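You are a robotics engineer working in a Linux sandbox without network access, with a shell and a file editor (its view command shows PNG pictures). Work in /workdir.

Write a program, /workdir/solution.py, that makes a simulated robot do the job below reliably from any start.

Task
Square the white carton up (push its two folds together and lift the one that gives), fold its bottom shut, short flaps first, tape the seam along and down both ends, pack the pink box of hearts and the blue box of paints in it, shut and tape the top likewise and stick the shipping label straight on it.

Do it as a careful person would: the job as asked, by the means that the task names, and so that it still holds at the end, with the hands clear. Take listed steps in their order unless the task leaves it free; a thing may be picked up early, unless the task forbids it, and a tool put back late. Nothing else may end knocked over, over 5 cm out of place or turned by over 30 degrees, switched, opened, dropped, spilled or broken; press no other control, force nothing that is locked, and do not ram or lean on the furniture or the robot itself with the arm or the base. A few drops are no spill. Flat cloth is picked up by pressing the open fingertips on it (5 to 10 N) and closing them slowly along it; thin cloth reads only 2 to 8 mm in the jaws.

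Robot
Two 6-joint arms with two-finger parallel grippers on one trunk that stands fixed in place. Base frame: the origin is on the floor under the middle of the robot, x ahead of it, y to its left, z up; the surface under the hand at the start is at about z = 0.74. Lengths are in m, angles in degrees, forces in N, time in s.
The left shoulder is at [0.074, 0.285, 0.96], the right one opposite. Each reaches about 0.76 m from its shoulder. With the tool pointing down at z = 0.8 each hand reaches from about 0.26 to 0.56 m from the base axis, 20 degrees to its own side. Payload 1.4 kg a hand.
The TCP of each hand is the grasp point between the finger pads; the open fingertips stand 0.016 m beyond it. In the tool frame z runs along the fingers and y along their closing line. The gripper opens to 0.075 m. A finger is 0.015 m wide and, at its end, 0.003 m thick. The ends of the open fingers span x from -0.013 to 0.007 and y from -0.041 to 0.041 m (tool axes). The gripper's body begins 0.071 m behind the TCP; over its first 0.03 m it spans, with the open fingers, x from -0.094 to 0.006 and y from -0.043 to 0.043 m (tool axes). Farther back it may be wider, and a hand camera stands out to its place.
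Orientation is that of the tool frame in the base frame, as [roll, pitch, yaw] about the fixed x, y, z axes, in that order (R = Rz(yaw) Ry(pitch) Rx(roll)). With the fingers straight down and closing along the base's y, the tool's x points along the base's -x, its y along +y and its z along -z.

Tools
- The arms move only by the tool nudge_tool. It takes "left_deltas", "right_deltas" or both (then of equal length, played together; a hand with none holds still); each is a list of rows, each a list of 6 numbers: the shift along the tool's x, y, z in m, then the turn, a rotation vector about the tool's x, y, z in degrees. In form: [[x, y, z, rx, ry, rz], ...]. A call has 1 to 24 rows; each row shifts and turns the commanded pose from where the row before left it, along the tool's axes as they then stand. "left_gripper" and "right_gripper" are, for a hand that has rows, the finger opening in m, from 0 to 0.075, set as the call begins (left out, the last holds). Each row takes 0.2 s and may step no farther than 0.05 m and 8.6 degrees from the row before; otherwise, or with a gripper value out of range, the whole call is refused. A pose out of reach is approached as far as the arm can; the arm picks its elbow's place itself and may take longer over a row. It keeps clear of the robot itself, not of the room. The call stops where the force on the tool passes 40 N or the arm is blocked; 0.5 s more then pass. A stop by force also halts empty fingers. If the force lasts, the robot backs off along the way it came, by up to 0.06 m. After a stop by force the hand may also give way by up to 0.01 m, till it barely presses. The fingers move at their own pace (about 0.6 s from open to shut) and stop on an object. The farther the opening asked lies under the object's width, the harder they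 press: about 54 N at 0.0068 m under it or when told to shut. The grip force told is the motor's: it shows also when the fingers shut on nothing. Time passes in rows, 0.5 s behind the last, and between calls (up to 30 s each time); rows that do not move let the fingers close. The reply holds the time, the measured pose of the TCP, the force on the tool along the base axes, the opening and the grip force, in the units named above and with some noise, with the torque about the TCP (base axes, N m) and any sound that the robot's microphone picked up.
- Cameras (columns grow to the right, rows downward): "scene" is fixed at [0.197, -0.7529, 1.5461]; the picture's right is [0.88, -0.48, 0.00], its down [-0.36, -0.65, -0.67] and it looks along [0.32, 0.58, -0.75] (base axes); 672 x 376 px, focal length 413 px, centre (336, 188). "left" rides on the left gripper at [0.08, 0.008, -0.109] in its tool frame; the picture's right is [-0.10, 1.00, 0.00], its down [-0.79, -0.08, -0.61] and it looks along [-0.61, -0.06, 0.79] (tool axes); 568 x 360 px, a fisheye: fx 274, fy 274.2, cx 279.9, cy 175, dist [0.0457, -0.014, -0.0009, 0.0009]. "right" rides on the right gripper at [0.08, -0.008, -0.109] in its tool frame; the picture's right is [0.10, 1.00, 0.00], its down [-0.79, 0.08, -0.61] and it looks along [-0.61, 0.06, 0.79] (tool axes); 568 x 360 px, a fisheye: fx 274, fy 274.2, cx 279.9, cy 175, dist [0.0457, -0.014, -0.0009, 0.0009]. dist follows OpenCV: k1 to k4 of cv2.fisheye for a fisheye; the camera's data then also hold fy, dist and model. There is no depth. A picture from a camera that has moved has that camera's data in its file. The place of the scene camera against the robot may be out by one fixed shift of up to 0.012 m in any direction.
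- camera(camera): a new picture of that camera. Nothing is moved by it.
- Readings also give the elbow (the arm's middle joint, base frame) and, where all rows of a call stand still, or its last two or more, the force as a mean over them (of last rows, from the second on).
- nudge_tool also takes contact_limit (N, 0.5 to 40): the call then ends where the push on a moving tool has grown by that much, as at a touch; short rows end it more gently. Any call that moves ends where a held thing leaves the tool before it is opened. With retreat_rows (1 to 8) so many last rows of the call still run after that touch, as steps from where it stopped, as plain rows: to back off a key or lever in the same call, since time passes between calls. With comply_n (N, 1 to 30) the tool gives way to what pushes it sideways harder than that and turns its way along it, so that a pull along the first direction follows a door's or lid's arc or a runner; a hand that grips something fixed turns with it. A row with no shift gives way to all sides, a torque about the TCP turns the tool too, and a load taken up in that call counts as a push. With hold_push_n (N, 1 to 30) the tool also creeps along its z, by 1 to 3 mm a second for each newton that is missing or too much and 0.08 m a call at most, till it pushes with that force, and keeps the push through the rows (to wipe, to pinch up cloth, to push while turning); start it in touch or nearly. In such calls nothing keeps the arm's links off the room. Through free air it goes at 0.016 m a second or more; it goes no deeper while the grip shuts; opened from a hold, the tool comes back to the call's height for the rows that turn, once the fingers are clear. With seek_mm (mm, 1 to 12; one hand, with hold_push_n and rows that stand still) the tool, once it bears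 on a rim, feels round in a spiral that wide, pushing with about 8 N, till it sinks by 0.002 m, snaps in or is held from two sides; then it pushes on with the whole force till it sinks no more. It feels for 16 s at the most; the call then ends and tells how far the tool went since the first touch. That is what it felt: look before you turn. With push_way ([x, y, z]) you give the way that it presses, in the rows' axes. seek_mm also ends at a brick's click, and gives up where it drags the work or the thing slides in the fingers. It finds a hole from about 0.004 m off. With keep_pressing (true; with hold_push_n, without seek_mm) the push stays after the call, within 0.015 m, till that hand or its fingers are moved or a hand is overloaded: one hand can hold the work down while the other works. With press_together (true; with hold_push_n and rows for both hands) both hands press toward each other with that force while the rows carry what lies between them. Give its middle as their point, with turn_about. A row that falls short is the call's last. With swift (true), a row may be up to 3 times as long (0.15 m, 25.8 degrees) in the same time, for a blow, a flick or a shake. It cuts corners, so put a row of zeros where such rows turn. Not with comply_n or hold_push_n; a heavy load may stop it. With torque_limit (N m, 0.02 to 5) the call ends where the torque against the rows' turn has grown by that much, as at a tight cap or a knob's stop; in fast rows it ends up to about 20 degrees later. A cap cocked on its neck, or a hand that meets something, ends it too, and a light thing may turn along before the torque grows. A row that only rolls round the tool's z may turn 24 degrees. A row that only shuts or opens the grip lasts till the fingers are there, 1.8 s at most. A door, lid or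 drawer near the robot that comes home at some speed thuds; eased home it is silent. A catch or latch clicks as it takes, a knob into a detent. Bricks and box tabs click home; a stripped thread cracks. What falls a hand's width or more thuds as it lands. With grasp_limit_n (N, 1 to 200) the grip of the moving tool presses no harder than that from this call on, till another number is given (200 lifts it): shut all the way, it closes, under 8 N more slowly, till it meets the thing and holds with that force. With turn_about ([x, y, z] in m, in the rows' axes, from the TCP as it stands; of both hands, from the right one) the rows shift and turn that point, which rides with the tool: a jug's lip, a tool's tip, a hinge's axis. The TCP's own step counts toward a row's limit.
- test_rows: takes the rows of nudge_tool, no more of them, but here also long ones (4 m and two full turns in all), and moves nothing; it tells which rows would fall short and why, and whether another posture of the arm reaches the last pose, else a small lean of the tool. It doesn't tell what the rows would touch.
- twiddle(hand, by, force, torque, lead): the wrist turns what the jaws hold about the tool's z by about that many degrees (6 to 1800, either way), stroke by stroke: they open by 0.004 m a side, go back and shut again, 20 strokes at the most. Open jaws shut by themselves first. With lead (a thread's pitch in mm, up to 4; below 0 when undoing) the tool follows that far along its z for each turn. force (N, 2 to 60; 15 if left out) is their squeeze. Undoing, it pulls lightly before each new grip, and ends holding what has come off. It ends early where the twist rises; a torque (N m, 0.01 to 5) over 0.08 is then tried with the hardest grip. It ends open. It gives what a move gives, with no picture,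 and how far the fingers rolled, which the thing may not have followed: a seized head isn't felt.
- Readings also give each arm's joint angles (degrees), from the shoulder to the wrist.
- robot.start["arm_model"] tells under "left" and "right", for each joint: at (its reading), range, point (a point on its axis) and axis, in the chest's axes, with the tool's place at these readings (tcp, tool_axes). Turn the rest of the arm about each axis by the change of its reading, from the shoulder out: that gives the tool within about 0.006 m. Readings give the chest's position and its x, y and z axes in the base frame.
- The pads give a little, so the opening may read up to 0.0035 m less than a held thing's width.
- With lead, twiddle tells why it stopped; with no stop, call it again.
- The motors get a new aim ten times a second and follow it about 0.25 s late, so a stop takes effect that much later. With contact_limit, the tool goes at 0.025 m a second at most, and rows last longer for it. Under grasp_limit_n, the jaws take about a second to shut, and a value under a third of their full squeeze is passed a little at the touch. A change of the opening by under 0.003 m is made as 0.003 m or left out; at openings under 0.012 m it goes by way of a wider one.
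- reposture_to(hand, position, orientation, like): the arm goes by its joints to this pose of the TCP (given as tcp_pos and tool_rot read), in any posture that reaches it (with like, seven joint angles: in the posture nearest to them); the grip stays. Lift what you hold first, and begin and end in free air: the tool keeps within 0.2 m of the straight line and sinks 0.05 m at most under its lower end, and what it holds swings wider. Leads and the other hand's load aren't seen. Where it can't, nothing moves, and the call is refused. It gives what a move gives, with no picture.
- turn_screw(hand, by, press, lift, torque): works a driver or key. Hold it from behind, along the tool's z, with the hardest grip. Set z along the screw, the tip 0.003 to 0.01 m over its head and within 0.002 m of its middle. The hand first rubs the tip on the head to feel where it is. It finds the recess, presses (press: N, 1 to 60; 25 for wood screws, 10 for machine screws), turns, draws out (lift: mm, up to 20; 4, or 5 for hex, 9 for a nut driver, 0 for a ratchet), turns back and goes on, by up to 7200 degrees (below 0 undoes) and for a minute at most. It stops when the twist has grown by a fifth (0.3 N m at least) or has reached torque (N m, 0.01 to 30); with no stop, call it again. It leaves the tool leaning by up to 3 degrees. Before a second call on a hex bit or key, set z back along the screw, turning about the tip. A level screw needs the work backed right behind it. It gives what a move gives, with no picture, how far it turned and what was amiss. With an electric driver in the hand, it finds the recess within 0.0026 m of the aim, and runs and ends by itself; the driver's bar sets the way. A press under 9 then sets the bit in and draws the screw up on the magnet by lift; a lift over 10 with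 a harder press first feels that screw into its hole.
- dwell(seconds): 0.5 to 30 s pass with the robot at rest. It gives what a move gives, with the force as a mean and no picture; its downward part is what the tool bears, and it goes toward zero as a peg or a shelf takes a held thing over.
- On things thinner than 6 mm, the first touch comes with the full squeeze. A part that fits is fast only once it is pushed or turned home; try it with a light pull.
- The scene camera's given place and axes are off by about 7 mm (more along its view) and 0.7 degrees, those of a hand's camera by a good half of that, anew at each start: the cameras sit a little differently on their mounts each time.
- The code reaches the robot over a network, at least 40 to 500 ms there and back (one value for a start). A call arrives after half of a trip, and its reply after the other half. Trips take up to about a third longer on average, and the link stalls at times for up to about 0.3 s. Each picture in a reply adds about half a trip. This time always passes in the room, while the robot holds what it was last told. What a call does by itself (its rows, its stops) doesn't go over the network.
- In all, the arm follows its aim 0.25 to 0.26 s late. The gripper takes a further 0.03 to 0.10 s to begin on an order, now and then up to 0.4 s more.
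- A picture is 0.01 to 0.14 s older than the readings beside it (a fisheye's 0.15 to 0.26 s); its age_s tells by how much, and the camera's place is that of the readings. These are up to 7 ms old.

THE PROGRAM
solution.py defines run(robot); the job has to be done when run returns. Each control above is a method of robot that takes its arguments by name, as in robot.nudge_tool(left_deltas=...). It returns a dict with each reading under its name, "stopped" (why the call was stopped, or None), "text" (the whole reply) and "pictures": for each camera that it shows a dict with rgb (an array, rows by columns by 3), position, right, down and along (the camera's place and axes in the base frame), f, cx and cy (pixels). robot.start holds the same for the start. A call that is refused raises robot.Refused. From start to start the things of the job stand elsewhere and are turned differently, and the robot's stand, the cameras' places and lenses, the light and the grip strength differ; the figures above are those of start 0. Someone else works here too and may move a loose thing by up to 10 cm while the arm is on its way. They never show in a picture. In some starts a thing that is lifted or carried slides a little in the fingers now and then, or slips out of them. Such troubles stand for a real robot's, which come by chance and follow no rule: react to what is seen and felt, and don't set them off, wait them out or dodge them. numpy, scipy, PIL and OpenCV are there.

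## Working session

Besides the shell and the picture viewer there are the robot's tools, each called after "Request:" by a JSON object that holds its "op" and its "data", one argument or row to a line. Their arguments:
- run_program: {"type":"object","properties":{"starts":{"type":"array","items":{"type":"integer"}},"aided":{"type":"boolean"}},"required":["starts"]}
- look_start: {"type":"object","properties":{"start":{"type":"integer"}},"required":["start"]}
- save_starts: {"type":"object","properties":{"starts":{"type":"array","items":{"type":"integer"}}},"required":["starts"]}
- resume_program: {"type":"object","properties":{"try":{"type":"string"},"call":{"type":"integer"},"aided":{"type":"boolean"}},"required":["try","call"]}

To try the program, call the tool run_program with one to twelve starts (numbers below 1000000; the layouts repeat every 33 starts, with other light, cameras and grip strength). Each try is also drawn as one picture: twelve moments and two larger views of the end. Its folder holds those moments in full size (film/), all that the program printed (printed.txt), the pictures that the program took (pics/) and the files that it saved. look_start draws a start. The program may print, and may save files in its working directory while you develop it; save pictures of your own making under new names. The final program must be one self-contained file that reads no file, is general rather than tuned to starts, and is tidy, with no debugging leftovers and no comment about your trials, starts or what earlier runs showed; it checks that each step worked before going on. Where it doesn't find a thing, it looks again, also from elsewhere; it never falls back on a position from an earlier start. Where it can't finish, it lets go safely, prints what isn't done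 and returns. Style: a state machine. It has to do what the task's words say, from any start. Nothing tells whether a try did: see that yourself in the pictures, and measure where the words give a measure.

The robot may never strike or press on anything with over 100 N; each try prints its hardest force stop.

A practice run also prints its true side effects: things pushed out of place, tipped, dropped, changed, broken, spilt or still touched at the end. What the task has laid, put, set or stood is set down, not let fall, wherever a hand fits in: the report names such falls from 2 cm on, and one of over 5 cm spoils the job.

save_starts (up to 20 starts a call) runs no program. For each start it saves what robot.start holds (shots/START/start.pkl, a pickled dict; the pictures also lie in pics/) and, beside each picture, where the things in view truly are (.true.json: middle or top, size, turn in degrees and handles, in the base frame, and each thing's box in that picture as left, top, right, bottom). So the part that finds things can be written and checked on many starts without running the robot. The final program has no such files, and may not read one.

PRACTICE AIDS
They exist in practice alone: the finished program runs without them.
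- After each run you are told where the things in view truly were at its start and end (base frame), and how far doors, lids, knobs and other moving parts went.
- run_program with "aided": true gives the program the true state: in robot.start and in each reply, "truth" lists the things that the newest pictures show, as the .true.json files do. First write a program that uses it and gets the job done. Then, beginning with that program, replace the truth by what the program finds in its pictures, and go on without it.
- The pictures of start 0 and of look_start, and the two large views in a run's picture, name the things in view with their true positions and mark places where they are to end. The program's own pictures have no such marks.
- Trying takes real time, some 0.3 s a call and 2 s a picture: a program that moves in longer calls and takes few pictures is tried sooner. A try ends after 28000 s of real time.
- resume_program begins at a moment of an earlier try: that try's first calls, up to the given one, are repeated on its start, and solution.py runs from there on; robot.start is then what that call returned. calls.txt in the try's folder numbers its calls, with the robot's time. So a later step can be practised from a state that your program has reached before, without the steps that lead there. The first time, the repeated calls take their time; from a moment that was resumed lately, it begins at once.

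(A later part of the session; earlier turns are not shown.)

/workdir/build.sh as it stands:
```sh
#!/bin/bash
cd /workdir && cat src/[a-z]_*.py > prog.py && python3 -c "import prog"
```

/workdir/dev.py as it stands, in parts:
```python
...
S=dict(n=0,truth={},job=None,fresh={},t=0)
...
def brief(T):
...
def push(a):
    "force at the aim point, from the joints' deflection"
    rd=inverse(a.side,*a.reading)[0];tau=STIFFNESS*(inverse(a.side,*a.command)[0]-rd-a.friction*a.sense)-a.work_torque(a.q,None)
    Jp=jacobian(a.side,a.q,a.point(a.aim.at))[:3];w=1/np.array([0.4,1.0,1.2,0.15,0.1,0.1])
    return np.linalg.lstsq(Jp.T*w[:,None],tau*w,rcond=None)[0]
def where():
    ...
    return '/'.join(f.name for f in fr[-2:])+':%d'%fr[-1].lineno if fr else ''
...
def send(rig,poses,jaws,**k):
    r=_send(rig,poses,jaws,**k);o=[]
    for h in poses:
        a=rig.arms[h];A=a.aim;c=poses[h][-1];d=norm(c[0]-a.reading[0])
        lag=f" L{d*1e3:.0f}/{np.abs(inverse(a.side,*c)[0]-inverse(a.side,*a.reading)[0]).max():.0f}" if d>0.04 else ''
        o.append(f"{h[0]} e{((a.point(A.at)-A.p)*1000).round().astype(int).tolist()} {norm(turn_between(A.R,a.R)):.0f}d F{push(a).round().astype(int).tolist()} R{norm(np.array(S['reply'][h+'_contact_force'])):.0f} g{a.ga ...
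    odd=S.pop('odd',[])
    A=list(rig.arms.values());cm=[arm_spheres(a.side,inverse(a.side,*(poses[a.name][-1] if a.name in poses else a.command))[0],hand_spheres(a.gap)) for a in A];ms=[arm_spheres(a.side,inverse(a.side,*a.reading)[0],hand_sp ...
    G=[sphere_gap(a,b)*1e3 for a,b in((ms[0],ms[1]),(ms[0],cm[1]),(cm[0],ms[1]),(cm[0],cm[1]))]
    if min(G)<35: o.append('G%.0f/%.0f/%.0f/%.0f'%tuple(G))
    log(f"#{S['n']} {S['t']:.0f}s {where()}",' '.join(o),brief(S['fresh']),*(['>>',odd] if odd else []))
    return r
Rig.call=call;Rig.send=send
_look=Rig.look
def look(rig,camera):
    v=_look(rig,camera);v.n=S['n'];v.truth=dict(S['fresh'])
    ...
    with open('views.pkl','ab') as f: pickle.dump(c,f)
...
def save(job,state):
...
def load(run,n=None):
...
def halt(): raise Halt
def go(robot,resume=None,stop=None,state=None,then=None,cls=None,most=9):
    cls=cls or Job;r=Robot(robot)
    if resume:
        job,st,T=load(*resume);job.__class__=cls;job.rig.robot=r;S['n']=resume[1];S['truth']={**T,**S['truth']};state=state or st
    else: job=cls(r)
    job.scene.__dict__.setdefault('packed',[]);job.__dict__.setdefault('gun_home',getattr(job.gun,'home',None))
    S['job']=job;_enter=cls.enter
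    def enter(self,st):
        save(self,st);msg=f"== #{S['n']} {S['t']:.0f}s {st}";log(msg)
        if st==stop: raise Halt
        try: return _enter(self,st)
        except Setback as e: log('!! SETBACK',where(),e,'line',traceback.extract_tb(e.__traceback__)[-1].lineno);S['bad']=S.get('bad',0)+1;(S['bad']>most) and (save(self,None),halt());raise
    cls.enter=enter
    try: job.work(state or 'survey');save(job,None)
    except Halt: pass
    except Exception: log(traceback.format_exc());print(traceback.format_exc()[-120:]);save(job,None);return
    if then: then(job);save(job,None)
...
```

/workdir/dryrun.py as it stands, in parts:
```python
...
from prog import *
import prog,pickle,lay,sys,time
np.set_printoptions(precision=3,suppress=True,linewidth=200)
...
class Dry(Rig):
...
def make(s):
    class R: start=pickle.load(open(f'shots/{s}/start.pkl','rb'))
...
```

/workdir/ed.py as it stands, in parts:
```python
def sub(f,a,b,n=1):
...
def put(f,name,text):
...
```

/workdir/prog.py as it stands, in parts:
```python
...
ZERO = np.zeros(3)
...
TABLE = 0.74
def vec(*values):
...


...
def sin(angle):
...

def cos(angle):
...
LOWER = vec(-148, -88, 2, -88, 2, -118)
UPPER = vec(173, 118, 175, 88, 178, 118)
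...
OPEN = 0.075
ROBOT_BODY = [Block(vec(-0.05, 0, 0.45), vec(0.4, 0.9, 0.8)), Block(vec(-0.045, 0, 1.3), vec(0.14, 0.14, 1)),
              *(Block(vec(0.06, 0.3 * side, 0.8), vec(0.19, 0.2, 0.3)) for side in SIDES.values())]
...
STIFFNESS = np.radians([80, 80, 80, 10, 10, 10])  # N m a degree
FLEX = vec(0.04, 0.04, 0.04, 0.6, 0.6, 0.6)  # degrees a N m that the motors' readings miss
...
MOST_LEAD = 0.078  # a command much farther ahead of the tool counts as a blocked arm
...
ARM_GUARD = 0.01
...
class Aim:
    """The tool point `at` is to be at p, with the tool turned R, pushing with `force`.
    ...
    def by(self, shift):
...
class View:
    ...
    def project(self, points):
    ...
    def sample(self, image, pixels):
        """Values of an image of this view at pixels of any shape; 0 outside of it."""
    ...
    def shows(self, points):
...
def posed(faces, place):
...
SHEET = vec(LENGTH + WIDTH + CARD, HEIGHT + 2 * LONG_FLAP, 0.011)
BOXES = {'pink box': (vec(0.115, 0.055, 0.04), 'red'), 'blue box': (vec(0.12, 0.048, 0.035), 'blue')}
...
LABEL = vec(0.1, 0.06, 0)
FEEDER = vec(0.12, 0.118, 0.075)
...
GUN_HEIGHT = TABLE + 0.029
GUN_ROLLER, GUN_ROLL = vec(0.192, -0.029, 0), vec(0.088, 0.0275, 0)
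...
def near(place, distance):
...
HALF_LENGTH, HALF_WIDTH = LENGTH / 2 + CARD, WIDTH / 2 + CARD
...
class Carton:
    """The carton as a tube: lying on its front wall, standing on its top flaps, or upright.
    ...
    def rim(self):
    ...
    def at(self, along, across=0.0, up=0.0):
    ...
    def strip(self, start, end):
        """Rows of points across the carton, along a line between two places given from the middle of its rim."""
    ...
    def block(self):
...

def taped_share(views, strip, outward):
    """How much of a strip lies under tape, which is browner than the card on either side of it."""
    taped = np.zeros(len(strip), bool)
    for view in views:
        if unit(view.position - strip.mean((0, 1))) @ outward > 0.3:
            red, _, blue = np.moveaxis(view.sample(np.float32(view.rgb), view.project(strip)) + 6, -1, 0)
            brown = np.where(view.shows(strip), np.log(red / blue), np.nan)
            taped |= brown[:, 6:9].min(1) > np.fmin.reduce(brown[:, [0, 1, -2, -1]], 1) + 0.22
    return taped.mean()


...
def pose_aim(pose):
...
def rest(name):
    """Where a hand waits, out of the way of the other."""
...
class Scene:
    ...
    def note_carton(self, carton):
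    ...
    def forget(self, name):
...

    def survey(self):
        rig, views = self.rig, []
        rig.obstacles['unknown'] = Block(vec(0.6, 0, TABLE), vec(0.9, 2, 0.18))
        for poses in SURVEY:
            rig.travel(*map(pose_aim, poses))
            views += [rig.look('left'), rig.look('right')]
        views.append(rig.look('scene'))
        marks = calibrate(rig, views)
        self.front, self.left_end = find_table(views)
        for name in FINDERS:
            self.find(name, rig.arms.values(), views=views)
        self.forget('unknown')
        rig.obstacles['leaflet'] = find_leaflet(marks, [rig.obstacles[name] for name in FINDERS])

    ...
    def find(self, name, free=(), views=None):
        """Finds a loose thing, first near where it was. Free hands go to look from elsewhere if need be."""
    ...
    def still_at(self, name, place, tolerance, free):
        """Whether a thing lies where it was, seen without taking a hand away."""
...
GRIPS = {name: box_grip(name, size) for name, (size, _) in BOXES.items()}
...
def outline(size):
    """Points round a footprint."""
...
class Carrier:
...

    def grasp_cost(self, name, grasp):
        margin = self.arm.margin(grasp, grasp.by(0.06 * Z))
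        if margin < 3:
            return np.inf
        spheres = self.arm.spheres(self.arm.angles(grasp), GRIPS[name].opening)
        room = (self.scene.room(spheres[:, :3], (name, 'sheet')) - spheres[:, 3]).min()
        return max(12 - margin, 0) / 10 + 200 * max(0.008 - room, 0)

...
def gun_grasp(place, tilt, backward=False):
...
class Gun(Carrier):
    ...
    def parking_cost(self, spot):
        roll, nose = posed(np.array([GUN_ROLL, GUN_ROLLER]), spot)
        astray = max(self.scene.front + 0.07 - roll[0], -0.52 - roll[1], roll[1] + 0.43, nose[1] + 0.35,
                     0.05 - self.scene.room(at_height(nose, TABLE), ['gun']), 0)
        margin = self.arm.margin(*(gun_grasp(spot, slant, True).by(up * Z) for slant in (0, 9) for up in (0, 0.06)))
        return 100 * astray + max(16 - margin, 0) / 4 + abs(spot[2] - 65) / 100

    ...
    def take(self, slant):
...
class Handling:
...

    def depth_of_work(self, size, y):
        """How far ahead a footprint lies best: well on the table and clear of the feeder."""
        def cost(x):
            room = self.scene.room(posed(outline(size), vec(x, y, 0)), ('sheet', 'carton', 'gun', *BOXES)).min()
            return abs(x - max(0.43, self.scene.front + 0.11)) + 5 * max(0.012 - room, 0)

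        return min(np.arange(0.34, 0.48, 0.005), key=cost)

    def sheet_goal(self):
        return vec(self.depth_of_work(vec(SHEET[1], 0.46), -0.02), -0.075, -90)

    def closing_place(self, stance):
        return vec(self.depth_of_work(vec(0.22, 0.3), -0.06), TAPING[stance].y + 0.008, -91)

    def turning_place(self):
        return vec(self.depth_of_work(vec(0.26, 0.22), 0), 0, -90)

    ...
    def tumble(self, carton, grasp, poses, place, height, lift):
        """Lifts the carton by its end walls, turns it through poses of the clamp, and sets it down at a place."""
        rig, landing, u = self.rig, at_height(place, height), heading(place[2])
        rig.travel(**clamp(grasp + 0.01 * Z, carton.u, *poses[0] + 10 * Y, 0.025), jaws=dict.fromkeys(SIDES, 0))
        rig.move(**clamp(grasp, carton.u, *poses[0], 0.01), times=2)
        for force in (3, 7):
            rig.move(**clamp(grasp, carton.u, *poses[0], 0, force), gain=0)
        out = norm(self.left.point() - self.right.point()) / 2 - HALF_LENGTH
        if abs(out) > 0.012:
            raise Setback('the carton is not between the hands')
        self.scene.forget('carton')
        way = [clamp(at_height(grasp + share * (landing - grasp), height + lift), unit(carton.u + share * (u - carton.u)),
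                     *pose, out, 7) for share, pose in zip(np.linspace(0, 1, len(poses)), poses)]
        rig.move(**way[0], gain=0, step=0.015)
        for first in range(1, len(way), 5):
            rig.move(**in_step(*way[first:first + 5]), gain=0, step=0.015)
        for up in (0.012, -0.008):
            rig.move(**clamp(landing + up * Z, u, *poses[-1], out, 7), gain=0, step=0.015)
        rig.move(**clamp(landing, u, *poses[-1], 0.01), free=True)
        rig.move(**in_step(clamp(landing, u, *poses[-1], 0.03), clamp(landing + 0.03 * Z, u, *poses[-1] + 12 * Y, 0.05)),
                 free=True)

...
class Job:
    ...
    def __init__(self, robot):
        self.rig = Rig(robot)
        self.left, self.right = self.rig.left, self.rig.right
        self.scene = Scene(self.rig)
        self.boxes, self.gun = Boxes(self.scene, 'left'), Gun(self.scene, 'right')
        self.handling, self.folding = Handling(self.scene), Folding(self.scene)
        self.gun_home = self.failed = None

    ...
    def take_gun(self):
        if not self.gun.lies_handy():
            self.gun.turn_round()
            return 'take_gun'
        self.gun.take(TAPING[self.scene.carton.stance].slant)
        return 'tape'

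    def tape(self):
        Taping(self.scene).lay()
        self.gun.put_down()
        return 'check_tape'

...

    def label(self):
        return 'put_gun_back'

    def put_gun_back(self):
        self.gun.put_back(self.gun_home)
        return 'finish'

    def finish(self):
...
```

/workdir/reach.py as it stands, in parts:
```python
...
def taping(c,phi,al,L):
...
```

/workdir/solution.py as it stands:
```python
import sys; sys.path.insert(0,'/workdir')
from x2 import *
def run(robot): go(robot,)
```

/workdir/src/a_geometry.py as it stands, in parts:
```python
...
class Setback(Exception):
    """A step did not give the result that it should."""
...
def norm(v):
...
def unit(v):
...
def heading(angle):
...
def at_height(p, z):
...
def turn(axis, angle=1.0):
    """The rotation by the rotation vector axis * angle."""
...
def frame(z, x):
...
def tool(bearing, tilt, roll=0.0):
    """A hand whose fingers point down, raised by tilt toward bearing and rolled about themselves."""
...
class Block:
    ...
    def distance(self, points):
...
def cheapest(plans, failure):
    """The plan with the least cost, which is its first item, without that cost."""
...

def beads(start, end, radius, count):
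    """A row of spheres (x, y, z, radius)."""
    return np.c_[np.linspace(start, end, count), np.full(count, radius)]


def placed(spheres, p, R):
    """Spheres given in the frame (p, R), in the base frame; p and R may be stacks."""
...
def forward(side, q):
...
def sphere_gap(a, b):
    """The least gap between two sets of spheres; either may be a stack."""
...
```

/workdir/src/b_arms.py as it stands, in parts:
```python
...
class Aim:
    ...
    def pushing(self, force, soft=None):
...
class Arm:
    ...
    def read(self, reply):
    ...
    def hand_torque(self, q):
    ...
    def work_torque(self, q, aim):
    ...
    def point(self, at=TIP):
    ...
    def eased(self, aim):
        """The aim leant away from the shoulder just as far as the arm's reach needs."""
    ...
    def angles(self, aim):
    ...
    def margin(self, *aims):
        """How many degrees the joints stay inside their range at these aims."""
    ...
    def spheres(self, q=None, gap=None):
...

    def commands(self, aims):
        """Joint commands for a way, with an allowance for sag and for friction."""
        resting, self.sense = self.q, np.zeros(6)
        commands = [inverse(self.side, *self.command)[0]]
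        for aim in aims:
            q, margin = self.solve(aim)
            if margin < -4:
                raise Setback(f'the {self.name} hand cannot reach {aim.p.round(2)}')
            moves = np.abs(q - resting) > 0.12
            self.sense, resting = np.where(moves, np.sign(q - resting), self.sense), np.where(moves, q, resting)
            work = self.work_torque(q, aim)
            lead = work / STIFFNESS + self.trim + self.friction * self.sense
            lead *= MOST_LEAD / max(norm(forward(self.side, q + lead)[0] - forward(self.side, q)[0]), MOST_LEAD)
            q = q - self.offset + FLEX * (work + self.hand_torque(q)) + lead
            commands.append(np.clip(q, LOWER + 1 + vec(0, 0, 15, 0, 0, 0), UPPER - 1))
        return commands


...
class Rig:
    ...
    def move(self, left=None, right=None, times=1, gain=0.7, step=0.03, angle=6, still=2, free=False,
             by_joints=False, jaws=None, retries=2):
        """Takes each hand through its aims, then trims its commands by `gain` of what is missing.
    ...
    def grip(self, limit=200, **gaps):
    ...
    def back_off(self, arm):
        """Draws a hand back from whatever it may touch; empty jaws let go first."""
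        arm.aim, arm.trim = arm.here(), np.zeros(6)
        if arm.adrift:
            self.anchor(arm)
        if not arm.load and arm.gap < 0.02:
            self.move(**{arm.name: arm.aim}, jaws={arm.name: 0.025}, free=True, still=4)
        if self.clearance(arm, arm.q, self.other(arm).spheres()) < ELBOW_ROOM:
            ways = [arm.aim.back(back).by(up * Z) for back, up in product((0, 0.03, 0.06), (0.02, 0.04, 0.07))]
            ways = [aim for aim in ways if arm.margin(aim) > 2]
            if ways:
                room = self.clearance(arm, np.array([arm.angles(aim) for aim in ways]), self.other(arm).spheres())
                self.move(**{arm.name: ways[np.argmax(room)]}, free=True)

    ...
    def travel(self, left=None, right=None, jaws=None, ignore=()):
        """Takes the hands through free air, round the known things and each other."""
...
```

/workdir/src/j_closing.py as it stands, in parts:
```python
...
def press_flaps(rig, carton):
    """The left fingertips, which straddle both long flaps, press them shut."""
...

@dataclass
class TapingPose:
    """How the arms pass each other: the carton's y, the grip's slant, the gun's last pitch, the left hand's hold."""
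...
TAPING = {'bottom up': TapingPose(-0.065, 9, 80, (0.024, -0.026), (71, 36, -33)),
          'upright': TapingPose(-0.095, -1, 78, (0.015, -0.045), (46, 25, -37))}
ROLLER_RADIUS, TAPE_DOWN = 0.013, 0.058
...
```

```bash
cd /workdir && python3 - <<'E'
from ed import *
sub('a','''def beads(start''','''def refine(cost, start, low, high, random):
    """The values between two bounds that cost least, sought by ever narrower random trials, and their cost."""
    best, spread = start, (high - low) / 6
    for _ in range(14):
        trials = np.vstack([best, np.clip(best + spread * random.normal(size=(40, len(start))), low, high)])
        costs = [cost(trial) for trial in trials]
        elite = trials[np.argsort(costs)[:7]]
        best, spread = elite[0], 0.65 * spread + 0.35 * elite.std(0)
    return best, min(costs)


def beads(start''')
sub('b','''    def commands(self, aims):''','''    def motor_angles(self, q, aim, allowance=0.0):
        """The command under which the arm bears its load and an aim's push at the true angles q."""
        work = self.work_torque(q, aim)
        lead = work / STIFFNESS + allowance
        lead *= MOST_LEAD / max(norm(forward(self.side, q + lead)[0] - forward(self.side, q)[0]), MOST_LEAD)
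        q = q - self.offset + FLEX * (work + self.hand_torque(q)) + lead
        return np.clip(q, LOWER + 1 + vec(0, 0, 15, 0, 0, 0), UPPER - 1)

    def commands(self, aims):''')
sub('b','''            work = self.work_torque(q, aim)
            lead = work / STIFFNESS + self.trim + self.friction * self.sense
            lead *= MOST_LEAD / max(norm(forward(self.side, q + lead)[0] - forward(self.side, q)[0]), MOST_LEAD)
            q = q - self.offset + FLEX * (work + self.hand_torque(q)) + lead
            commands.append(np.clip(q, LOWER + 1 + vec(0, 0, 15, 0, 0, 0), UPPER - 1))
''','''            commands.append(self.motor_angles(q, aim, self.trim + self.friction * self.sense))
''')
s=open('src/j_closing.py').read();s=s[:s.index('@dataclass\nclass TapingPose')]
s+='''ROLLER_RADIUS, TAPE_DOWN = 0.013, 0.054
ROLLER_AT_WALL = HALF_LENGTH + ROLLER_RADIUS
LEAST_TAPE = vec(0.034, 0.18, 0.034)
LEFT_ASIDE = (0.34, 0.45, 0.98, 25, 40, 0)


class Taping:
    """Runs the gun's roller up the right wall, along the seam and down the left wall of the shut carton.

    The arms cross at the left wall. A choice says how: the slant of the grip, the gun's last pitch,
    and the place (along, across) and turn (bearing, tilt, roll) of the left fingertips that hold the carton down.
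    """

    def __init__(self, scene, choice):
        self.rig, self.carton = scene.rig, scene.carton
        self.left, self.right = self.rig.left, self.rig.right
        self.slant, self.pitch = choice[:2]
        self.hold = Aim(self.carton.at(*choice[2:4], 0.003), tool(self.carton.state[2] + choice[4], *choice[5:]))
        self.grip = gun_grasp(ZERO, self.slant, True).R

    @classmethod
    def planned(cls, scene):
        choice, _ = refine(lambda trial: -cls(scene, trial).leeway(), vec(0, 82, 0.02, -0.03, 30, 26, -60),
                           vec(-12, 76, -0.02, -0.045, -10, 10, -90), vec(18, 85, 0.05, 0.01, 80, 31, 0), scene.rig.random)
        return cls(scene, choice)

    def leeway(self):
        """How well the joints keep in their range and the arms clear of each other; 1 is enough."""
        left, right, wall = self.left, self.right, ROLLER_AT_WALL
        alone = [self.roller(*pose) for pose in ((wall + 0.02, -0.06, -15), (0.06, 0.015, -12), (-0.06, 0.015, 40),
                                                 (-0.14, -0.05, 26))]
        crossed = [self.roller(-0.086, 0.015, self.pitch, (-1.5, -7)), self.roller(0.01 - wall, -TAPE_DOWN, self.pitch, (5, 0))]
        rights, lefts = (np.array([q for aim in aims for q in (arm.angles(aim), arm.motor_angles(arm.angles(aim), aim))])
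                         for arm, aims in ((right, crossed), (left, [self.hold.pushing(-13 * Z)])))
        holder = left.spheres(lefts, 0)
        gun = [placed(GRIPS['gun'].load.spheres, aim.tcp - aim.R @ self.grip[2] * (GUN_HEIGHT - TABLE), aim.R @ self.grip.T)
               for aim in crossed]
        terms = vec(right.margin(*alone, *crossed) / 4, left.margin(self.hold) / 4,
                    sphere_gap(holder[:, None], right.spheres(rights, 0.022)).min() / 0.012,
                    sphere_gap(holder[0], np.array(gun)).min() / 0.012)
        return -np.log(np.exp(-2 * terms).sum()) / 2

    def roller(self, along, up, pitch, push=(0, 0), soft=None):
        """The roller's middle by the carton's rim. The gun points down, pitched toward the right."""
        u = self.carton.u
        gun = frame(-self.carton.v, sin(pitch) * u - cos(pitch) * Z)
        return Aim(self.carton.at(along, 0, up), gun @ self.grip, GUN_ROLLER @ self.grip, push[0] * u + push[1] * Z, soft)

    def roll(self, *arguments, gain=0.5, **options):
        """Moves the roller slowly; tells where it has got to, along the seam and above the rim."""
        self.rig.move(right=self.roller(*arguments, **options), gain=gain, step=0.008, angle=4)
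        return np.array([self.carton.u, Z]) @ (self.right.point(self.right.aim.at) - self.carton.rim)

    def hold_flaps(self):
        rig, hold = self.rig, partial(on_flaps, self.carton)
        rig.travel(hold(0.09), self.roller(0.2, 0.03, -15), jaws={'left': OPEN})
        rig.move(left=hold(0.066), times=2)
        rig.move(left=hold(0.03, 3), gain=0.2)
        press_flaps(rig, self.carton)

    def up_right_wall(self):
        """The roller is already rising as it meets the wall, since rolling back would cut the tape."""
        u, wall = self.carton.u, ROLLER_AT_WALL
        for out, below in ((0.025, 0.014), (0.02, 0.012), (0.012, 0.006)):
            self.roll(wall + out, -TAPE_DOWN - below, -15)
        self.roll(wall, -TAPE_DOWN + 0.004, -15, (-5, 0), gain=0.2)
        for up in (-0.032, -0.014):
            along, _ = self.roll(wall, up, -15, (-5, 0), u, gain=0.3)
        self.roll(along, -0.008, -15, (-1.5, 0), gain=0.3)
        if not any(self.roll(along, 0.018, -15, (0, 1), gain=0.7)[1] > 0.014 for _ in range(4)):
            raise Setback('the roller does not get over the rim')
        self.roll(along - 0.02, 0.018, -15, (-1, 0))
        self.roll(along - 0.025, 0.015, -15, (0, -10), gain=0.3)
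        self.roll(0.06, 0.015, -12, (-1.5, -10), Z)

    def along_seam(self):
        here = self.left.here()
        self.rig.move(left=[here.by(0.02 * Z), here.by(0.04 * Z - 0.15 * self.carton.u)], free=True)
        self.rig.travel(left=pose_aim(LEFT_ASIDE), jaws={'left': 0})
        for along, pitch in ((0.03, -5), (-0.005, 5), (-0.035, 20), (-0.06, 40), (-0.078, 60), (-0.086, self.pitch)):
            self.roll(along, 0.015, pitch, (-1.5, -10 if pitch < 50 else -7), Z)

    def down_left_wall(self):
        rig, hold, pitch, wall = self.rig, self.hold, self.pitch, ROLLER_AT_WALL
        rig.travel(left=hold.by(0.03 * Z))
        rig.move(left=hold.pushing(-5 * Z), gain=0.3)
        rig.move(left=hold.pushing(-13 * Z, Z), gain=0.3)
        top = (self.right.point(self.right.aim.at) - self.carton.rim)[2]
        for goal in np.arange(-0.094, -0.14, -0.006):
            along, up = self.roll(goal, top, pitch, (-1, -5), gain=0)
            if up < top - 0.005:
                break
        if not any(self.roll(min(along, -wall), -0.006, pitch, (0, -2))[1] < 0 for _ in range(4)):
            raise Setback('the roller does not get over the rim')
        for goal in (-0.008, -0.02, -0.035, -0.048, -TAPE_DOWN):
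            along, up = self.roll(-wall, goal, pitch, (5, -1.5), self.carton.u, gain=0.4)
        if up > -0.035:
            raise Setback('the roller does not get down the wall')
        self.roll(along, -TAPE_DOWN, pitch, gain=0.3)
        rig.move(left=hold.by(0.03 * Z), free=True)
        rig.travel(left=pose_aim(LEFT_ASIDE))
        return along

    def cut(self, along):
        """Pitches the blade against the tape, then takes the gun away."""
        self.rig.heard = ''
        self.rig.move(right=[self.roller(along - 0.004, -TAPE_DOWN, pitch) for pitch in (60, 45, 30)], free=True)
        for out, up in ((0.02, -0.05), (0.02, 0.06), (0.05, 0.11)):
            if up < 0.1 or 'snap' not in self.rig.heard:
                self.rig.move(right=self.roller(along - out, up, 26), free=True)
        if 'snap' not in self.rig.heard:
            raise Setback('the tape is not cut')

    def lay(self):
        self.hold_flaps()
        self.up_right_wall()
        self.along_seam()
        self.cut(self.down_left_wall())
'''
open('src/j_closing.py','w').write(s)
put('i','closing_place','''    def closing_place(self, stance):
        """Where both arms can fold and tape; nearer the robot, that is farther to the right."""
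        x = self.depth_of_work(vec(0.22, 0.16), -0.08, max(0.41, self.scene.front + 0.085))
        return vec(x, 0.8 * (x - 0.4) - (0.1 if stance == 'upright' else 0.078), -91)
''')
put('i','depth_of_work','''    def depth_of_work(self, size, y, best):
        """How far ahead a footprint lies clear of the feeder, as near to the best depth as may be."""
        def cost(x):
            room = self.scene.room(posed(outline(size), vec(x, y, -90)), ('sheet', 'carton', 'gun', *BOXES)).min()
            return abs(x - best) + 5 * max(0.012 - room, 0)

        return min(np.arange(0.34, 0.48, 0.005), key=cost)
''')
sub('i',"self.depth_of_work(vec(SHEET[1], 0.46), -0.02)","self.depth_of_work(vec(0.46, SHEET[1]), -0.02, max(0.43, self.scene.front + 0.11))")
sub('i',"self.depth_of_work(vec(0.26, 0.22), 0)","self.depth_of_work(vec(0.22, 0.26), 0, max(0.43, self.scene.front + 0.11))")
sub('z','''        self.gun.take(TAPING[self.scene.carton.stance].slant)
''','''        self.taping = Taping.planned(self.scene)
        self.gun.take(self.taping.slant)
''')
sub('z','Taping(self.scene).lay()','self.taping.lay()')
sub('z','self.gun_home = self.failed = None','self.gun_home = self.taping = self.failed = None')
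sub('h','for slant in (0, 9) for up','for slant in (-10, 14) for up')
put('f','taped_share','''def unbroken_tape(views, strip, outward):
    """The share of a strip before the first gap in its tape, which is browner than the card on either side."""
    taped = np.zeros(len(strip), bool)
    for view in views:
        if unit(view.position - strip.mean((0, 1))) @ outward > 0.3:
            red, _, blue = np.moveaxis(view.sample(np.float32(view.rgb), view.project(strip)) + 6, -1, 0)
            brown = np.where(view.shows(strip), np.log(red / blue), np.nan)
            taped |= brown[:, 6:9].min(1) > np.fmin.reduce(brown[:, [0, 1, -2, -1]], 1) + 0.22
    return np.argmax(np.r_[np.convolve(taped, np.ones(7), 'valid') == 0, np.zeros(6), 1]) / len(strip)
''')
sub('f','taped_share(views','unbroken_tape(views')
E
./build.sh; sed -i 's/^import prog,pickle,lay,sys,time/import prog,pickle,lay,sys,time/' dryrun.py; cat > t19.py <<'E'
from dryrun import *
job=make(9)
for st in('upright','bottom up'):
  for x,dy,az in((0.39,0,-91),(0.41,0,-91),(0.41,0.012,-88),(0.41,-0.012,-94),(0.41,-0.015,-88),(0.41,0.015,-94),(0.44,0,-91),(0.45,0.01,-88)):
    y=0.8*(x-0.4)-(0.1 if st=='upright' else 0.078)+dy;job.scene.carton=Carton(st,vec(x,y,az,90,90,90,90,90));t=time.time();T=Taping.planned(job.scene)
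    print(st,x,round(y,3),az,'%.2f slant %.0f pitch %.0f'%(T.leeway(),T.slant,T.pitch),(T.hold.p-job.scene.carton.rim).round(3),T.hold.R[:,2].round(2),'%.1fs'%(time.time()-t))
E
python3 t19.py
```

```text
upright 0.39 -0.108 -91 1.39 slant -9 pitch 85 [-0.045  0.001  0.003] [ 0.05 -0.43 -0.9 ] 2.3s
upright 0.41 -0.092 -91 1.64 slant -7 pitch 79 [-0.043 -0.001  0.003] [ 0.13 -0.39 -0.91] 2.3s
upright 0.41 -0.08 -88 1.93 slant -5 pitch 81 [-0.011 -0.015  0.003] [ 0.31 -0.32 -0.89] 2.4s
upright 0.41 -0.104 -94 1.25 slant -7 pitch 78 [-0.037  0.006  0.003] [ 0.1  -0.42 -0.9 ] 2.3s
upright 0.41 -0.107 -88 2.05 slant -7 pitch 85 [-0.041  0.     0.003] [ 0.14 -0.39 -0.91] 2.4s
upright 0.41 -0.077 -94 0.49 slant -3 pitch 76 [-0.019 -0.     0.003] [ 0.18 -0.33 -0.93] 2.4s
upright 0.44 -0.068 -91 1.47 slant 2 pitch 76 [-0.01  -0.     0.003] [ 0.33 -0.28 -0.9 ] 2.3s
upright 0.45 -0.05 -88 1.10 slant 3 pitch 76 [-0.036 -0.051  0.003] [ 0.26 -0.4  -0.88] 2.2s
bottom up 0.39 -0.086 -91 2.08 slant -2 pitch 83 [-0.037 -0.005  0.003] [ 0.2  -0.4  -0.89] 2.2s
bottom up 0.41 -0.07 -91 2.30 slant 3 pitch 85 [-0.018 -0.011  0.003] [ 0.31 -0.34 -0.89] 2.1s
bottom up 0.41 -0.058 -88 2.57 slant 3 pitch 85 [-0.02  -0.013  0.003] [ 0.38 -0.28 -0.88] 2.1s
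bottom up 0.41 -0.082 -94 2.00 slant 3 pitch 85 [-0.021 -0.015  0.003] [ 0.24 -0.4  -0.88] 2.2s
bottom up 0.41 -0.085 -88 2.41 slant -2 pitch 85 [-0.043 -0.002  0.003] [ 0.23 -0.39 -0.89] 2.1s
bottom up 0.41 -0.055 -94 1.51 slant 7 pitch 78 [-0.04  -0.014  0.003] [ 0.22 -0.24 -0.95] 2.1s
bottom up 0.44 -0.046 -91 2.40 slant 12 pitch 79 [-0.025 -0.025  0.003] [ 0.28 -0.38 -0.88] 2.1s
bottom up 0.45 -0.028 -88 2.18 slant 12 pitch 77 [-0.025 -0.032  0.003] [ 0.37 -0.29 -0.88] 2.1s
```

```bash
cd /workdir && cat > src/k_label.py <<'E'


# ---------------------------------------------------------------- the label

BITE = 0.017  # how far the fingertips reach over the label's free end
LABEL_ACROSS = -0.028


def label_pinch(place, z, bend, swing, roll):
    """Flat jaws on the label's near end, bent down toward its far end and swung round in their own plane."""
    tip = at_height(place, z) - (LABEL[0] / 2 - BITE + 0.01 * abs(sin(swing))) * heading(place[2])
    return Aim(tip, turn(Z, place[2]) @ turn(Y, bend) @ turn(Z, swing) @ tool(0, 90, roll))


class Labelling:
    """The left hand peels the label off and lays it on the carton; the right hand presses it down."""

    def __init__(self, scene):
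        self.scene, self.rig = scene, scene.rig
        self.left, self.right = self.rig.left, self.rig.right
        self.hold = None

    def goal(self):
        carton = self.scene.carton
        return at_height(carton.at(0, LABEL_ACROSS), carton.state[2])

    def cost(self, aim, ignore):
        margin = self.left.margin(aim, aim.back(0.04), aim.by(0.06 * Z))
        if margin < 3:
            return np.inf
        spheres = self.left.spheres(np.array([self.left.angles(each) for each in (aim, aim.back(0.04))]), 0.03)
        room = (self.scene.room(spheres[..., :3], ignore) - spheres[..., 3]).min()
        return max(12 - margin, 0) / 10 + 300 * max(0.01 - room, 0) + 300 * max(TABLE + 0.01 - (spheres[..., 2] - spheres[..., 3]).min(), 0)

    def plan(self):
        """The pinch on the feeder, and the bend, swing and roll of the jaws on the carton."""
        plans = []
        for swing, roll in product(range(-40, 41, 10), (90, -90)):
            taking = [(self.cost(aim, ['label']) + bend / 15, aim) for bend in range(15, 61, 5)
                      for aim in [label_pinch(self.scene.places['label'], TABLE + FEEDER[2], bend, swing, roll)]]
            laying = [(self.cost(label_pinch(self.goal(), self.scene.carton.rim[2], bend, swing, roll), ['carton'])
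                       + bend / 15, bend) for bend in range(25, 51, 5)]
            (cost, pinch), (more, bend) = min(taking, key=lambda pair: pair[0]), min(laying)
            plans.append((cost + more + abs(swing) / 30, pinch, (bend, swing, roll)))
        self.best = min(p[0] for p in plans)
        return cheapest(plans, 'the label is out of reach')

    def peel(self):
        rig = self.rig
        for _ in range(4):
            place = self.scene.places['label']
            pinch, self.hold = self.plan()
            rig.travel(pinch.back(0.045), rest('right'), jaws={'left': 0.03})
            if self.scene.still_at('label', place, 0.004, [self.left]):
                break
        else:
            raise Setback('the label does not keep still')
        rig.move(left=pinch.back(0.025), times=2)
        rig.move(left=pinch, times=2, step=0.01)
        rig.grip(left=0)
        way = heading(place[2])
        for up, back in ((0.01, 0.004), (0.025, 0.01), (0.05, 0.02), (0.09, 0.03)):
            rig.move(left=pinch.by(up * Z - back * way), gain=0, step=0.008)

    def dab(self, along, gap):
        carton = self.scene.carton
        aim = self.right.eased(Aim(carton.at(along, LABEL_ACROSS), tool(carton.state[2] + 180, 8)))
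        self.rig.move(right=aim.by(0.015 * Z), jaws={'right': gap})
        self.rig.move(right=aim.pushing(-6 * Z), gain=0, step=0.008)
        return aim

    def lay(self):
        rig, carton = self.rig, self.scene.carton
        aim, u = label_pinch(self.goal(), carton.rim[2] + 0.006, *self.hold), carton.u
        rig.travel(aim.by(0.09 * Z + 0.012 * u), Aim(carton.at(0.09, LABEL_ACROSS, 0.05), tool(carton.state[2] + 180, 15)))
        rig.move(left=aim.by(0.06 * Z + 0.012 * u), times=2)
        for up, ahead in ((0.04, 0.01), (0.02, 0.004), (0, 0)):
            rig.move(left=aim.by(up * Z + ahead * u), step=0.006)
        for along in (0.035, 0.01):
            press = self.dab(along, 0.036)
            if along > 0.02:
                rig.move(right=press.by(0.015 * Z), gain=0)
        rig.move(left=aim.by(0.005 * Z), jaws={'left': 0.012}, gain=0, still=4)
        rig.move(left=aim.by(0.005 * Z).back(0.025), gain=0, step=0.006)
        rig.move(left=aim.by(0.02 * Z).back(0.07), gain=0)
        rig.move(right=press.by(0.015 * Z), gain=0)
        rig.travel(left=rest('left'))

    def smooth(self):
        for along in (-0.005, -0.022, -0.039, 0.022, 0.039):
            self.rig.move(right=self.dab(along, 0.036).by(0.015 * Z), gain=0)
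        self.rig.move(right=self.right.aim.by(0.04 * Z), free=True)
E
cat build.sh; python3 - <<'E'
from ed import *
sub('i',"else 0.078), -91)","else 0.078), -89.5)")
put('z','label','''    def label(self):
        labelling = Labelling(self.scene)
        labelling.peel()
        labelling.lay()
        labelling.smooth()
        return 'put_gun_back'
''')
E
./build.sh; cat > t20.py <<'E'
from dryrun import *
for s in range(33):
    job=make(s);sc=job.scene
    for n in('sheet','gun',*BOXES): sc.forget(n)
    p=job.handling.closing_place('upright');sc.note_carton(Carton('upright',np.r_[p-0.012*Y,90,90,90,90,90]));Lb=Labelling(sc);t=time.time()
    try: pinch,h=Lb.plan();print(s,sc.places['label'].round(2),p.round(2)[:2],'%.1f'%Lb.best,'dip %.0f'%np.degrees(np.arcsin(-pinch.R[2,2])),h,'%.1fs'%(time.time()-t))
    except Setback as e: print(s,e)
E
python3 t20.py
```

```text
#!/bin/bash
cd /workdir && cat src/[a-z]_*.py > prog.py && python3 -c "import prog"
0 [  0.55   0.03 -20.88] [ 0.4 -0.1] 27.0 dip 20 (25, 0, -90) 0.2s
1 [ 0.62  0.12 -5.45] [ 0.41 -0.09] 26.7 dip 15 (25, 0, -90) 0.2s
2 the label is out of reach
3 [0.59 0.17 0.  ] [ 0.41 -0.09] 27.0 dip 20 (25, 0, -90) 0.2s
4 [ 0.62  0.24 15.  ] [ 0.41 -0.09] 26.9 dip 15 (25, 0, -90) 0.2s
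5 [0.51 0.17 5.  ] [ 0.41 -0.09] 27.3 dip 25 (25, 0, -90) 0.2s
6 [  0.55   0.02 -16.  ] [ 0.4 -0.1] 27.0 dip 20 (25, 0, -90) 0.2s
7 [  0.61   0.07 -24.  ] [ 0.41 -0.09] 26.7 dip 15 (25, 0, -90) 0.2s
8 [0.64 0.17 0.  ] [ 0.41 -0.09] 26.7 dip 15 (25, 0, -90) 0.2s
9 [ 0.67  0.24 23.96] [ 0.41 -0.09] 26.7 dip 15 (25, 0, -90) 0.2s
10 [ 0.7   0.2  33.16] [ 0.41 -0.09] 27.1 dip 15 (25, -10, -90) 0.1s
11 [ 0.55  0.22 27.33] [ 0.41 -0.09] 27.4 dip 15 (25, 0, -90) 0.2s
12 [ 0.58  0.17 14.  ] [ 0.41 -0.09] 26.7 dip 15 (25, 0, -90) 0.2s
13 [ 0.63  0.05 15.  ] [ 0.41 -0.09] 27.0 dip 15 (25, -10, -90) 0.1s
14 [ 0.68  0.17 23.  ] [ 0.41 -0.09] 26.8 dip 15 (25, 0, -90) 0.1s
15 [ 0.7   0.05 24.28] [ 0.43 -0.08] 27.3 dip 15 (25, -10, -90) 0.1s
16 [0.64 0.07 0.  ] [ 0.41 -0.09] 26.7 dip 15 (25, 0, -90) 0.2s
17 [ 0.64  0.21 22.82] [ 0.43 -0.08] 26.7 dip 15 (25, 0, -90) 0.2s
18 [ 0.63  0.12 10.54] [ 0.41 -0.09] 26.7 dip 15 (25, 0, -90) 0.2s
19 [0.54 0.12 0.  ] [ 0.41 -0.09] 27.0 dip 20 (25, 0, -90) 0.2s
20 [ 0.71  0.04 -7.  ] [ 0.44 -0.07] 26.7 dip 15 (25, 0, -90) 0.2s
21 [  0.68   0.16 -14.  ] [ 0.41 -0.09] 26.7 dip 15 (25, 0, -90) 0.2s
22 [ 0.6   0.08 12.  ] [ 0.41 -0.09] 26.8 dip 15 (25, 0, -90) 0.2s
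23 [ 0.68 -0.02 28.64] [ 0.41 -0.09] 27.8 dip 14 (25, -20, -90) 0.1s
24 [0.66 0.06 8.  ] [ 0.41 -0.09] 26.7 dip 15 (25, 0, -90) 0.2s
25 [0.56 0.12 0.  ] [ 0.41 -0.09] 27.0 dip 20 (25, 0, -90) 0.2s
26 [  0.55   0.27 -25.76] [ 0.41 -0.09] 26.7 dip 15 (25, 0, -90) 0.2s
27 [  0.58   0.05 -13.16] [ 0.41 -0.09] 26.9 dip 15 (25, 0, -90) 0.2s
28 [ 0.67  0.07 -9.  ] [ 0.41 -0.09] 26.7 dip 15 (25, 0, -90) 0.2s
29 [ 0.65  0.1  -4.  ] [ 0.41 -0.09] 26.7 dip 15 (25, 0, -90) 0.2s
30 [ 0.58  0.17 24.  ] [ 0.41 -0.09] 27.0 dip 15 (25, -10, -90) 0.1s
31 [  0.56   0.11 -31.  ] [ 0.41 -0.09] 27.0 dip 15 (25, -10, -90) 0.2s
32 [0.64 0.07 0.  ] [ 0.41 -0.09] 26.7 dip 15 (25, 0, -90) 0.2s
```

```bash
cd /workdir && python3 - <<'E'
from ed import *
put('h','grasp_cost','''    def grasp_cost(self, name, grasp):
        return self.scene.aim_cost(self.arm, [grasp], GRIPS[name].opening, (name, 'sheet', 'table'))
''')
sub('g','''    def survey(self):''','''    def aim_cost(self, arm, aims, gap, ignore):
        """How badly aims suit an arm, by its joints' range and by the things that it comes near."""
        margin = arm.margin(*aims, aims[0].by(0.06 * Z))
        if margin < 3:
            return np.inf
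        room = self.rig.room(arm.spheres(np.array([arm.angles(aim) for aim in aims]), gap), ignore).min()
        return max(12 - margin, 0) / 10 + 200 * max(0.008 - room, 0)

    def survey(self):''')
put('b','clearance','''    def room(self, spheres, ignore=()):
        """How far an arm's spheres, from the forearm on, are from the robot's body and from the obstacles."""
        lower = spheres[..., 6:, :]
        blocks = ROBOT_BODY + [block for name, block in self.obstacles.items() if name not in ignore]
        return np.min([(block.distance(lower[..., :3]) - lower[..., 3]).min(-1) for block in blocks], 0)

    def clearance(self, arm, q, other, ignore=()):
        spheres = arm.spheres(q)
        return np.minimum(sphere_gap(spheres, other) - ARM_GUARD, self.room(spheres, ignore))
''')
put('k','cost','''    def cost(self, aim, ignore):
        return self.scene.aim_cost(self.left, [aim, aim.back(0.04)], 0.03, [ignore])
''')
sub('k',"['label']) + bend","'label') + bend");sub('k',"['carton'])","'carton')")
E
./build.sh; python3 t20.py | awk '{printf "%s | ", $0} NR%2==0{print ""}' | sed 's/  */ /g'
```

```text
0 [ 0.55 0.03 -20.88] [ 0.4 -0.1] 3.3 dip 20 (25, -10, -90) 0.2s | 1 [ 0.62 0.12 -5.45] [ 0.41 -0.09] 2.7 dip 15 (25, 0, -90) 0.2s | 
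2 the label is out of reach | 3 [0.59 0.17 0. ] [ 0.41 -0.09] 3.0 dip 20 (25, 0, -90) 0.2s | 
4 [ 0.62 0.24 15. ] [ 0.41 -0.09] 2.9 dip 15 (25, 0, -90) 0.2s | 5 [0.51 0.17 5. ] [ 0.41 -0.09] 3.3 dip 25 (25, 0, -90) 0.2s | 
6 [ 0.55 0.02 -16. ] [ 0.4 -0.1] 3.3 dip 25 (25, 0, -90) 0.2s | 7 [ 0.61 0.07 -24. ] [ 0.41 -0.09] 2.7 dip 15 (25, 0, -90) 0.2s | 
8 [0.64 0.17 0. ] [ 0.41 -0.09] 2.7 dip 15 (25, 0, -90) 0.2s | 9 [ 0.67 0.24 23.96] [ 0.41 -0.09] 2.7 dip 15 (25, 0, -90) 0.2s | 
10 [ 0.7 0.2 33.16] [ 0.41 -0.09] 3.1 dip 15 (25, -10, -90) 0.1s | 11 [ 0.55 0.22 27.33] [ 0.41 -0.09] 3.4 dip 15 (25, 0, -90) 0.2s | 
12 [ 0.58 0.17 14. ] [ 0.41 -0.09] 2.7 dip 15 (25, 0, -90) 0.2s | 13 [ 0.63 0.05 15. ] [ 0.41 -0.09] 4.1 dip 19 (25, -20, -90) 0.1s | 
14 [ 0.68 0.17 23. ] [ 0.41 -0.09] 2.8 dip 15 (25, 0, -90) 0.1s | 15 [ 0.7 0.05 24.28] [ 0.43 -0.08] 4.1 dip 19 (25, -20, -90) 0.1s | 
16 [0.64 0.07 0. ] [ 0.41 -0.09] 3.3 dip 14 (25, -20, -90) 0.2s | 17 [ 0.64 0.21 22.82] [ 0.43 -0.08] 2.7 dip 15 (25, 0, -90) 0.2s | 
18 [ 0.63 0.12 10.54] [ 0.41 -0.09] 3.3 dip 20 (25, -10, -90) 0.2s | 19 [0.54 0.12 0. ] [ 0.41 -0.09] 3.0 dip 20 (25, 0, -90) 0.2s | 
20 [ 0.71 0.04 -7. ] [ 0.44 -0.07] 3.0 dip 20 (25, 0, -90) 0.2s | 21 [ 0.68 0.16 -14. ] [ 0.41 -0.09] 2.7 dip 15 (25, 0, -90) 0.2s | 
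22 [ 0.6 0.08 12. ] [ 0.41 -0.09] 3.9 dip 19 (25, -20, -90) 0.2s | 23 [ 0.68 -0.02 28.64] [ 0.41 -0.09] 10.9 dip 14 (25, -20, -90) 0.1s | 
24 [0.66 0.06 8. ] [ 0.41 -0.09] 3.0 dip 20 (25, 0, -90) 0.2s | 25 [0.56 0.12 0. ] [ 0.41 -0.09] 3.0 dip 20 (25, 0, -90) 0.2s | 
26 [ 0.55 0.27 -25.76] [ 0.41 -0.09] 2.7 dip 15 (25, 0, -90) 0.2s | 27 [ 0.58 0.05 -13.16] [ 0.41 -0.09] 3.3 dip 20 (25, -10, -90) 0.2s | 
28 [ 0.67 0.07 -9. ] [ 0.41 -0.09] 3.0 dip 15 (25, -10, -90) 0.2s | 29 [ 0.65 0.1 -4. ] [ 0.41 -0.09] 3.0 dip 20 (25, 0, -90) 0.2s | 
30 [ 0.58 0.17 24. ] [ 0.41 -0.09] 3.0 dip 15 (25, -10, -90) 0.1s | 31 [ 0.56 0.11 -31. ] [ 0.41 -0.09] 3.0 dip 20 (25, 0, -90) 0.2s | 
32 [0.64 0.07 0. ] [ 0.41 -0.09] 3.3 dip 14 (25, -20, -90) 0.2s | 
```

```bash
cd /workdir && python3 - <<'E'
s=open('dev.py').read()
s=s.replace("""brief(S['fresh']),*(['>>',odd] if odd else []))
    return r""","""brief(S['fresh']),*(['>>',odd] if odd else []))
    for k,cams in S.get('snap',{}).items():
        if k in where():
            for cam in cams: rig.look(cam)
    return r""")
s=s.replace("cls=None,most=9):","cls=None,most=9,snap={}):\n    S['snap']=snap")
s=s.replace("""    return s
def push""","""    if S.get('state')=='label' and 'shipping label' in T: t=T['shipping label'];s=s[s.find('|'):]+" L%d %d %d"%tuple(round(x*1e3) for x in t['centre'])+f" y{t['yaw']:.0f} t{t['tilt']} z{t['foot_top_z']}"
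    return s
def push""").replace("save(self,st);msg=","S['state']=st;save(self,st);msg=")
open('dev.py','w').write(s)
E
./rs 076_start9 335 "stop='label',most=0"
```

```text
(no output)
```

Request:
{"op": "resume_program", "data": {
  "try": "076_start9",
  "call": 335,
  "aided": true
}}

```text
start 9: the program ran to its end; ended at 938 s after 164 calls; force stops 0; side effects: ro carton back top is still touched; ro gun is still touched; picture: runs/084_start9/film.png
truly, at the start (base frame, m): pink box of hearts middle [0.503, 0.27, 0.76], turned 41.0 degrees; white carton inside top [0.473, -0.012, 0.813], turned -112.0 degrees; blue box of paints middle [0.37, 0.251, 0.757], turned -12.0 degrees; shipping label middle [0.655, 0.244, 0.815], turned -65.0 degrees; white carton back bottom flap middle [0.381, -0.126, 0.751], turned to 0.0 degrees (shut 90.0, open 0.0); white carton right bottom flap middle [0.374, -0.155, 0.744], turned to -0.0 degrees (shut 90.0, open 0.0); white carton front bottom flap middle [0.434, 0.004, 0.742], turned to 0.0 degrees (shut 90.0, open 0.0); white carton left bottom flap middle [0.449, 0.03, 0.748], turned to 0.0 degrees (shut 90.0, open 0.0); white carton back wall middle [0.461, -0.158, 0.751], turned to 178.0 degrees (shut 90.0, open 0.0); white carton right wall middle [0.45, -0.187, 0.744], turned to 2.0 degrees (shut 90.0, open 0.0); white carton left wall middle [0.526, -0.001, 0.748], turned to 2.0 degrees (shut 90.0, open 0.0); white carton back top flap middle [0.541, -0.191, 0.751], turned to 0.0 degrees (shut 90.0, open 0.0); white carton right top flap middle [0.526, -0.217, 0.744], turned to -0.0 degrees (shut 90.0, open 0.0); white carton front top flap middle [0.594, -0.061, 0.742], turned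 to 0.0 degrees (shut 90.0, open 0.0); white carton left top flap middle [0.602, -0.032, 0.748], turned to 0.0 degrees (shut 90.0, open 0.0); label feeder middle [0.685, 0.258, 0.777], turned -65.0 degrees
truly, at the end (base frame, m): white carton middle [0.48, -0.107, 0.792], turned -94.0 degrees; blue box of paints middle [0.405, -0.106, 0.805], turned -4.0 degrees; shipping label middle [0.655, 0.244, 0.815], turned -65.0 degrees; white carton back top flap middle [0.372, -0.104, 0.843], turned to 90.3 degrees (shut 90.0, open 0.0); white carton left top flap middle [0.413, -0.039, 0.839], turned to 90.0 degrees (shut 90.0, open 0.0); white carton back wall middle [0.336, -0.102, 0.792], turned to 91.7 degrees (shut 90.0, open 0.0); red tape gun middle [0.418, 0.125, 0.895], turned -96.0 degrees; white carton front top flap middle [0.444, -0.105, 0.843], turned to 90.3 degrees (shut 90.0, open 0.0); white carton right top flap middle [0.403, -0.171, 0.839], turned to 90.0 degrees (shut 90.0, open 0.0); white carton left wall middle [0.415, -0.003, 0.792], turned to 88.3 degrees (shut 90.0, open 0.0); white carton left bottom flap middle [0.413, -0.039, 0.745], turned to 89.7 degrees (shut 90.0, open 0.0); white carton right wall middle [0.401, -0.206, 0.792], turned to 88.3 degrees (shut 90.0, open 0.0); white carton right bottom flap middle [0.403, -0.171, 0.745], turned to 89.7 degrees (shut 90.0, open 0.0); label feeder middle [0.685, 0.258, 0.777], turned -65.0 degrees
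truly, parts that move: white carton back bottom flap turns from 90 (shut) to 0 (open) degrees: 0 at the start, 0 to 90 on the way, 90 at the end; white carton right bottom flap turns from 90 (shut) to 0 (open) degrees: -0 at the start, -0 to 89.8 on the way, 89.7 at the end; white carton front bottom flap turns from 90 (shut) to 0 (open) degrees: 0 at the start, 0 to 90.2 on the way, 90.1 at the end; white carton left bottom flap turns from 90 (shut) to 0 (open) degrees: 0 at the start, 0 to 89.8 on the way, 89.7 at the end; white carton back wall turns from 90 (shut) to 0 (open) degrees: 178 at the start, 91.6 to 178 on the way, 91.7 at the end; white carton right wall turns from 90 (shut) to 0 (open) degrees: 2 at the start, 2 to 88.4 on the way, 88.3 at the end; white carton left wall turns from 90 (shut) to 0 (open) degrees: 2 at the start, 2 to 88.4 on the way, 88.3 at the end; white carton back top flap turns from 90 (shut) to 0 (open) degrees: 0 at the start, 0 to 90.3 on the way, 90.3 at the end
```

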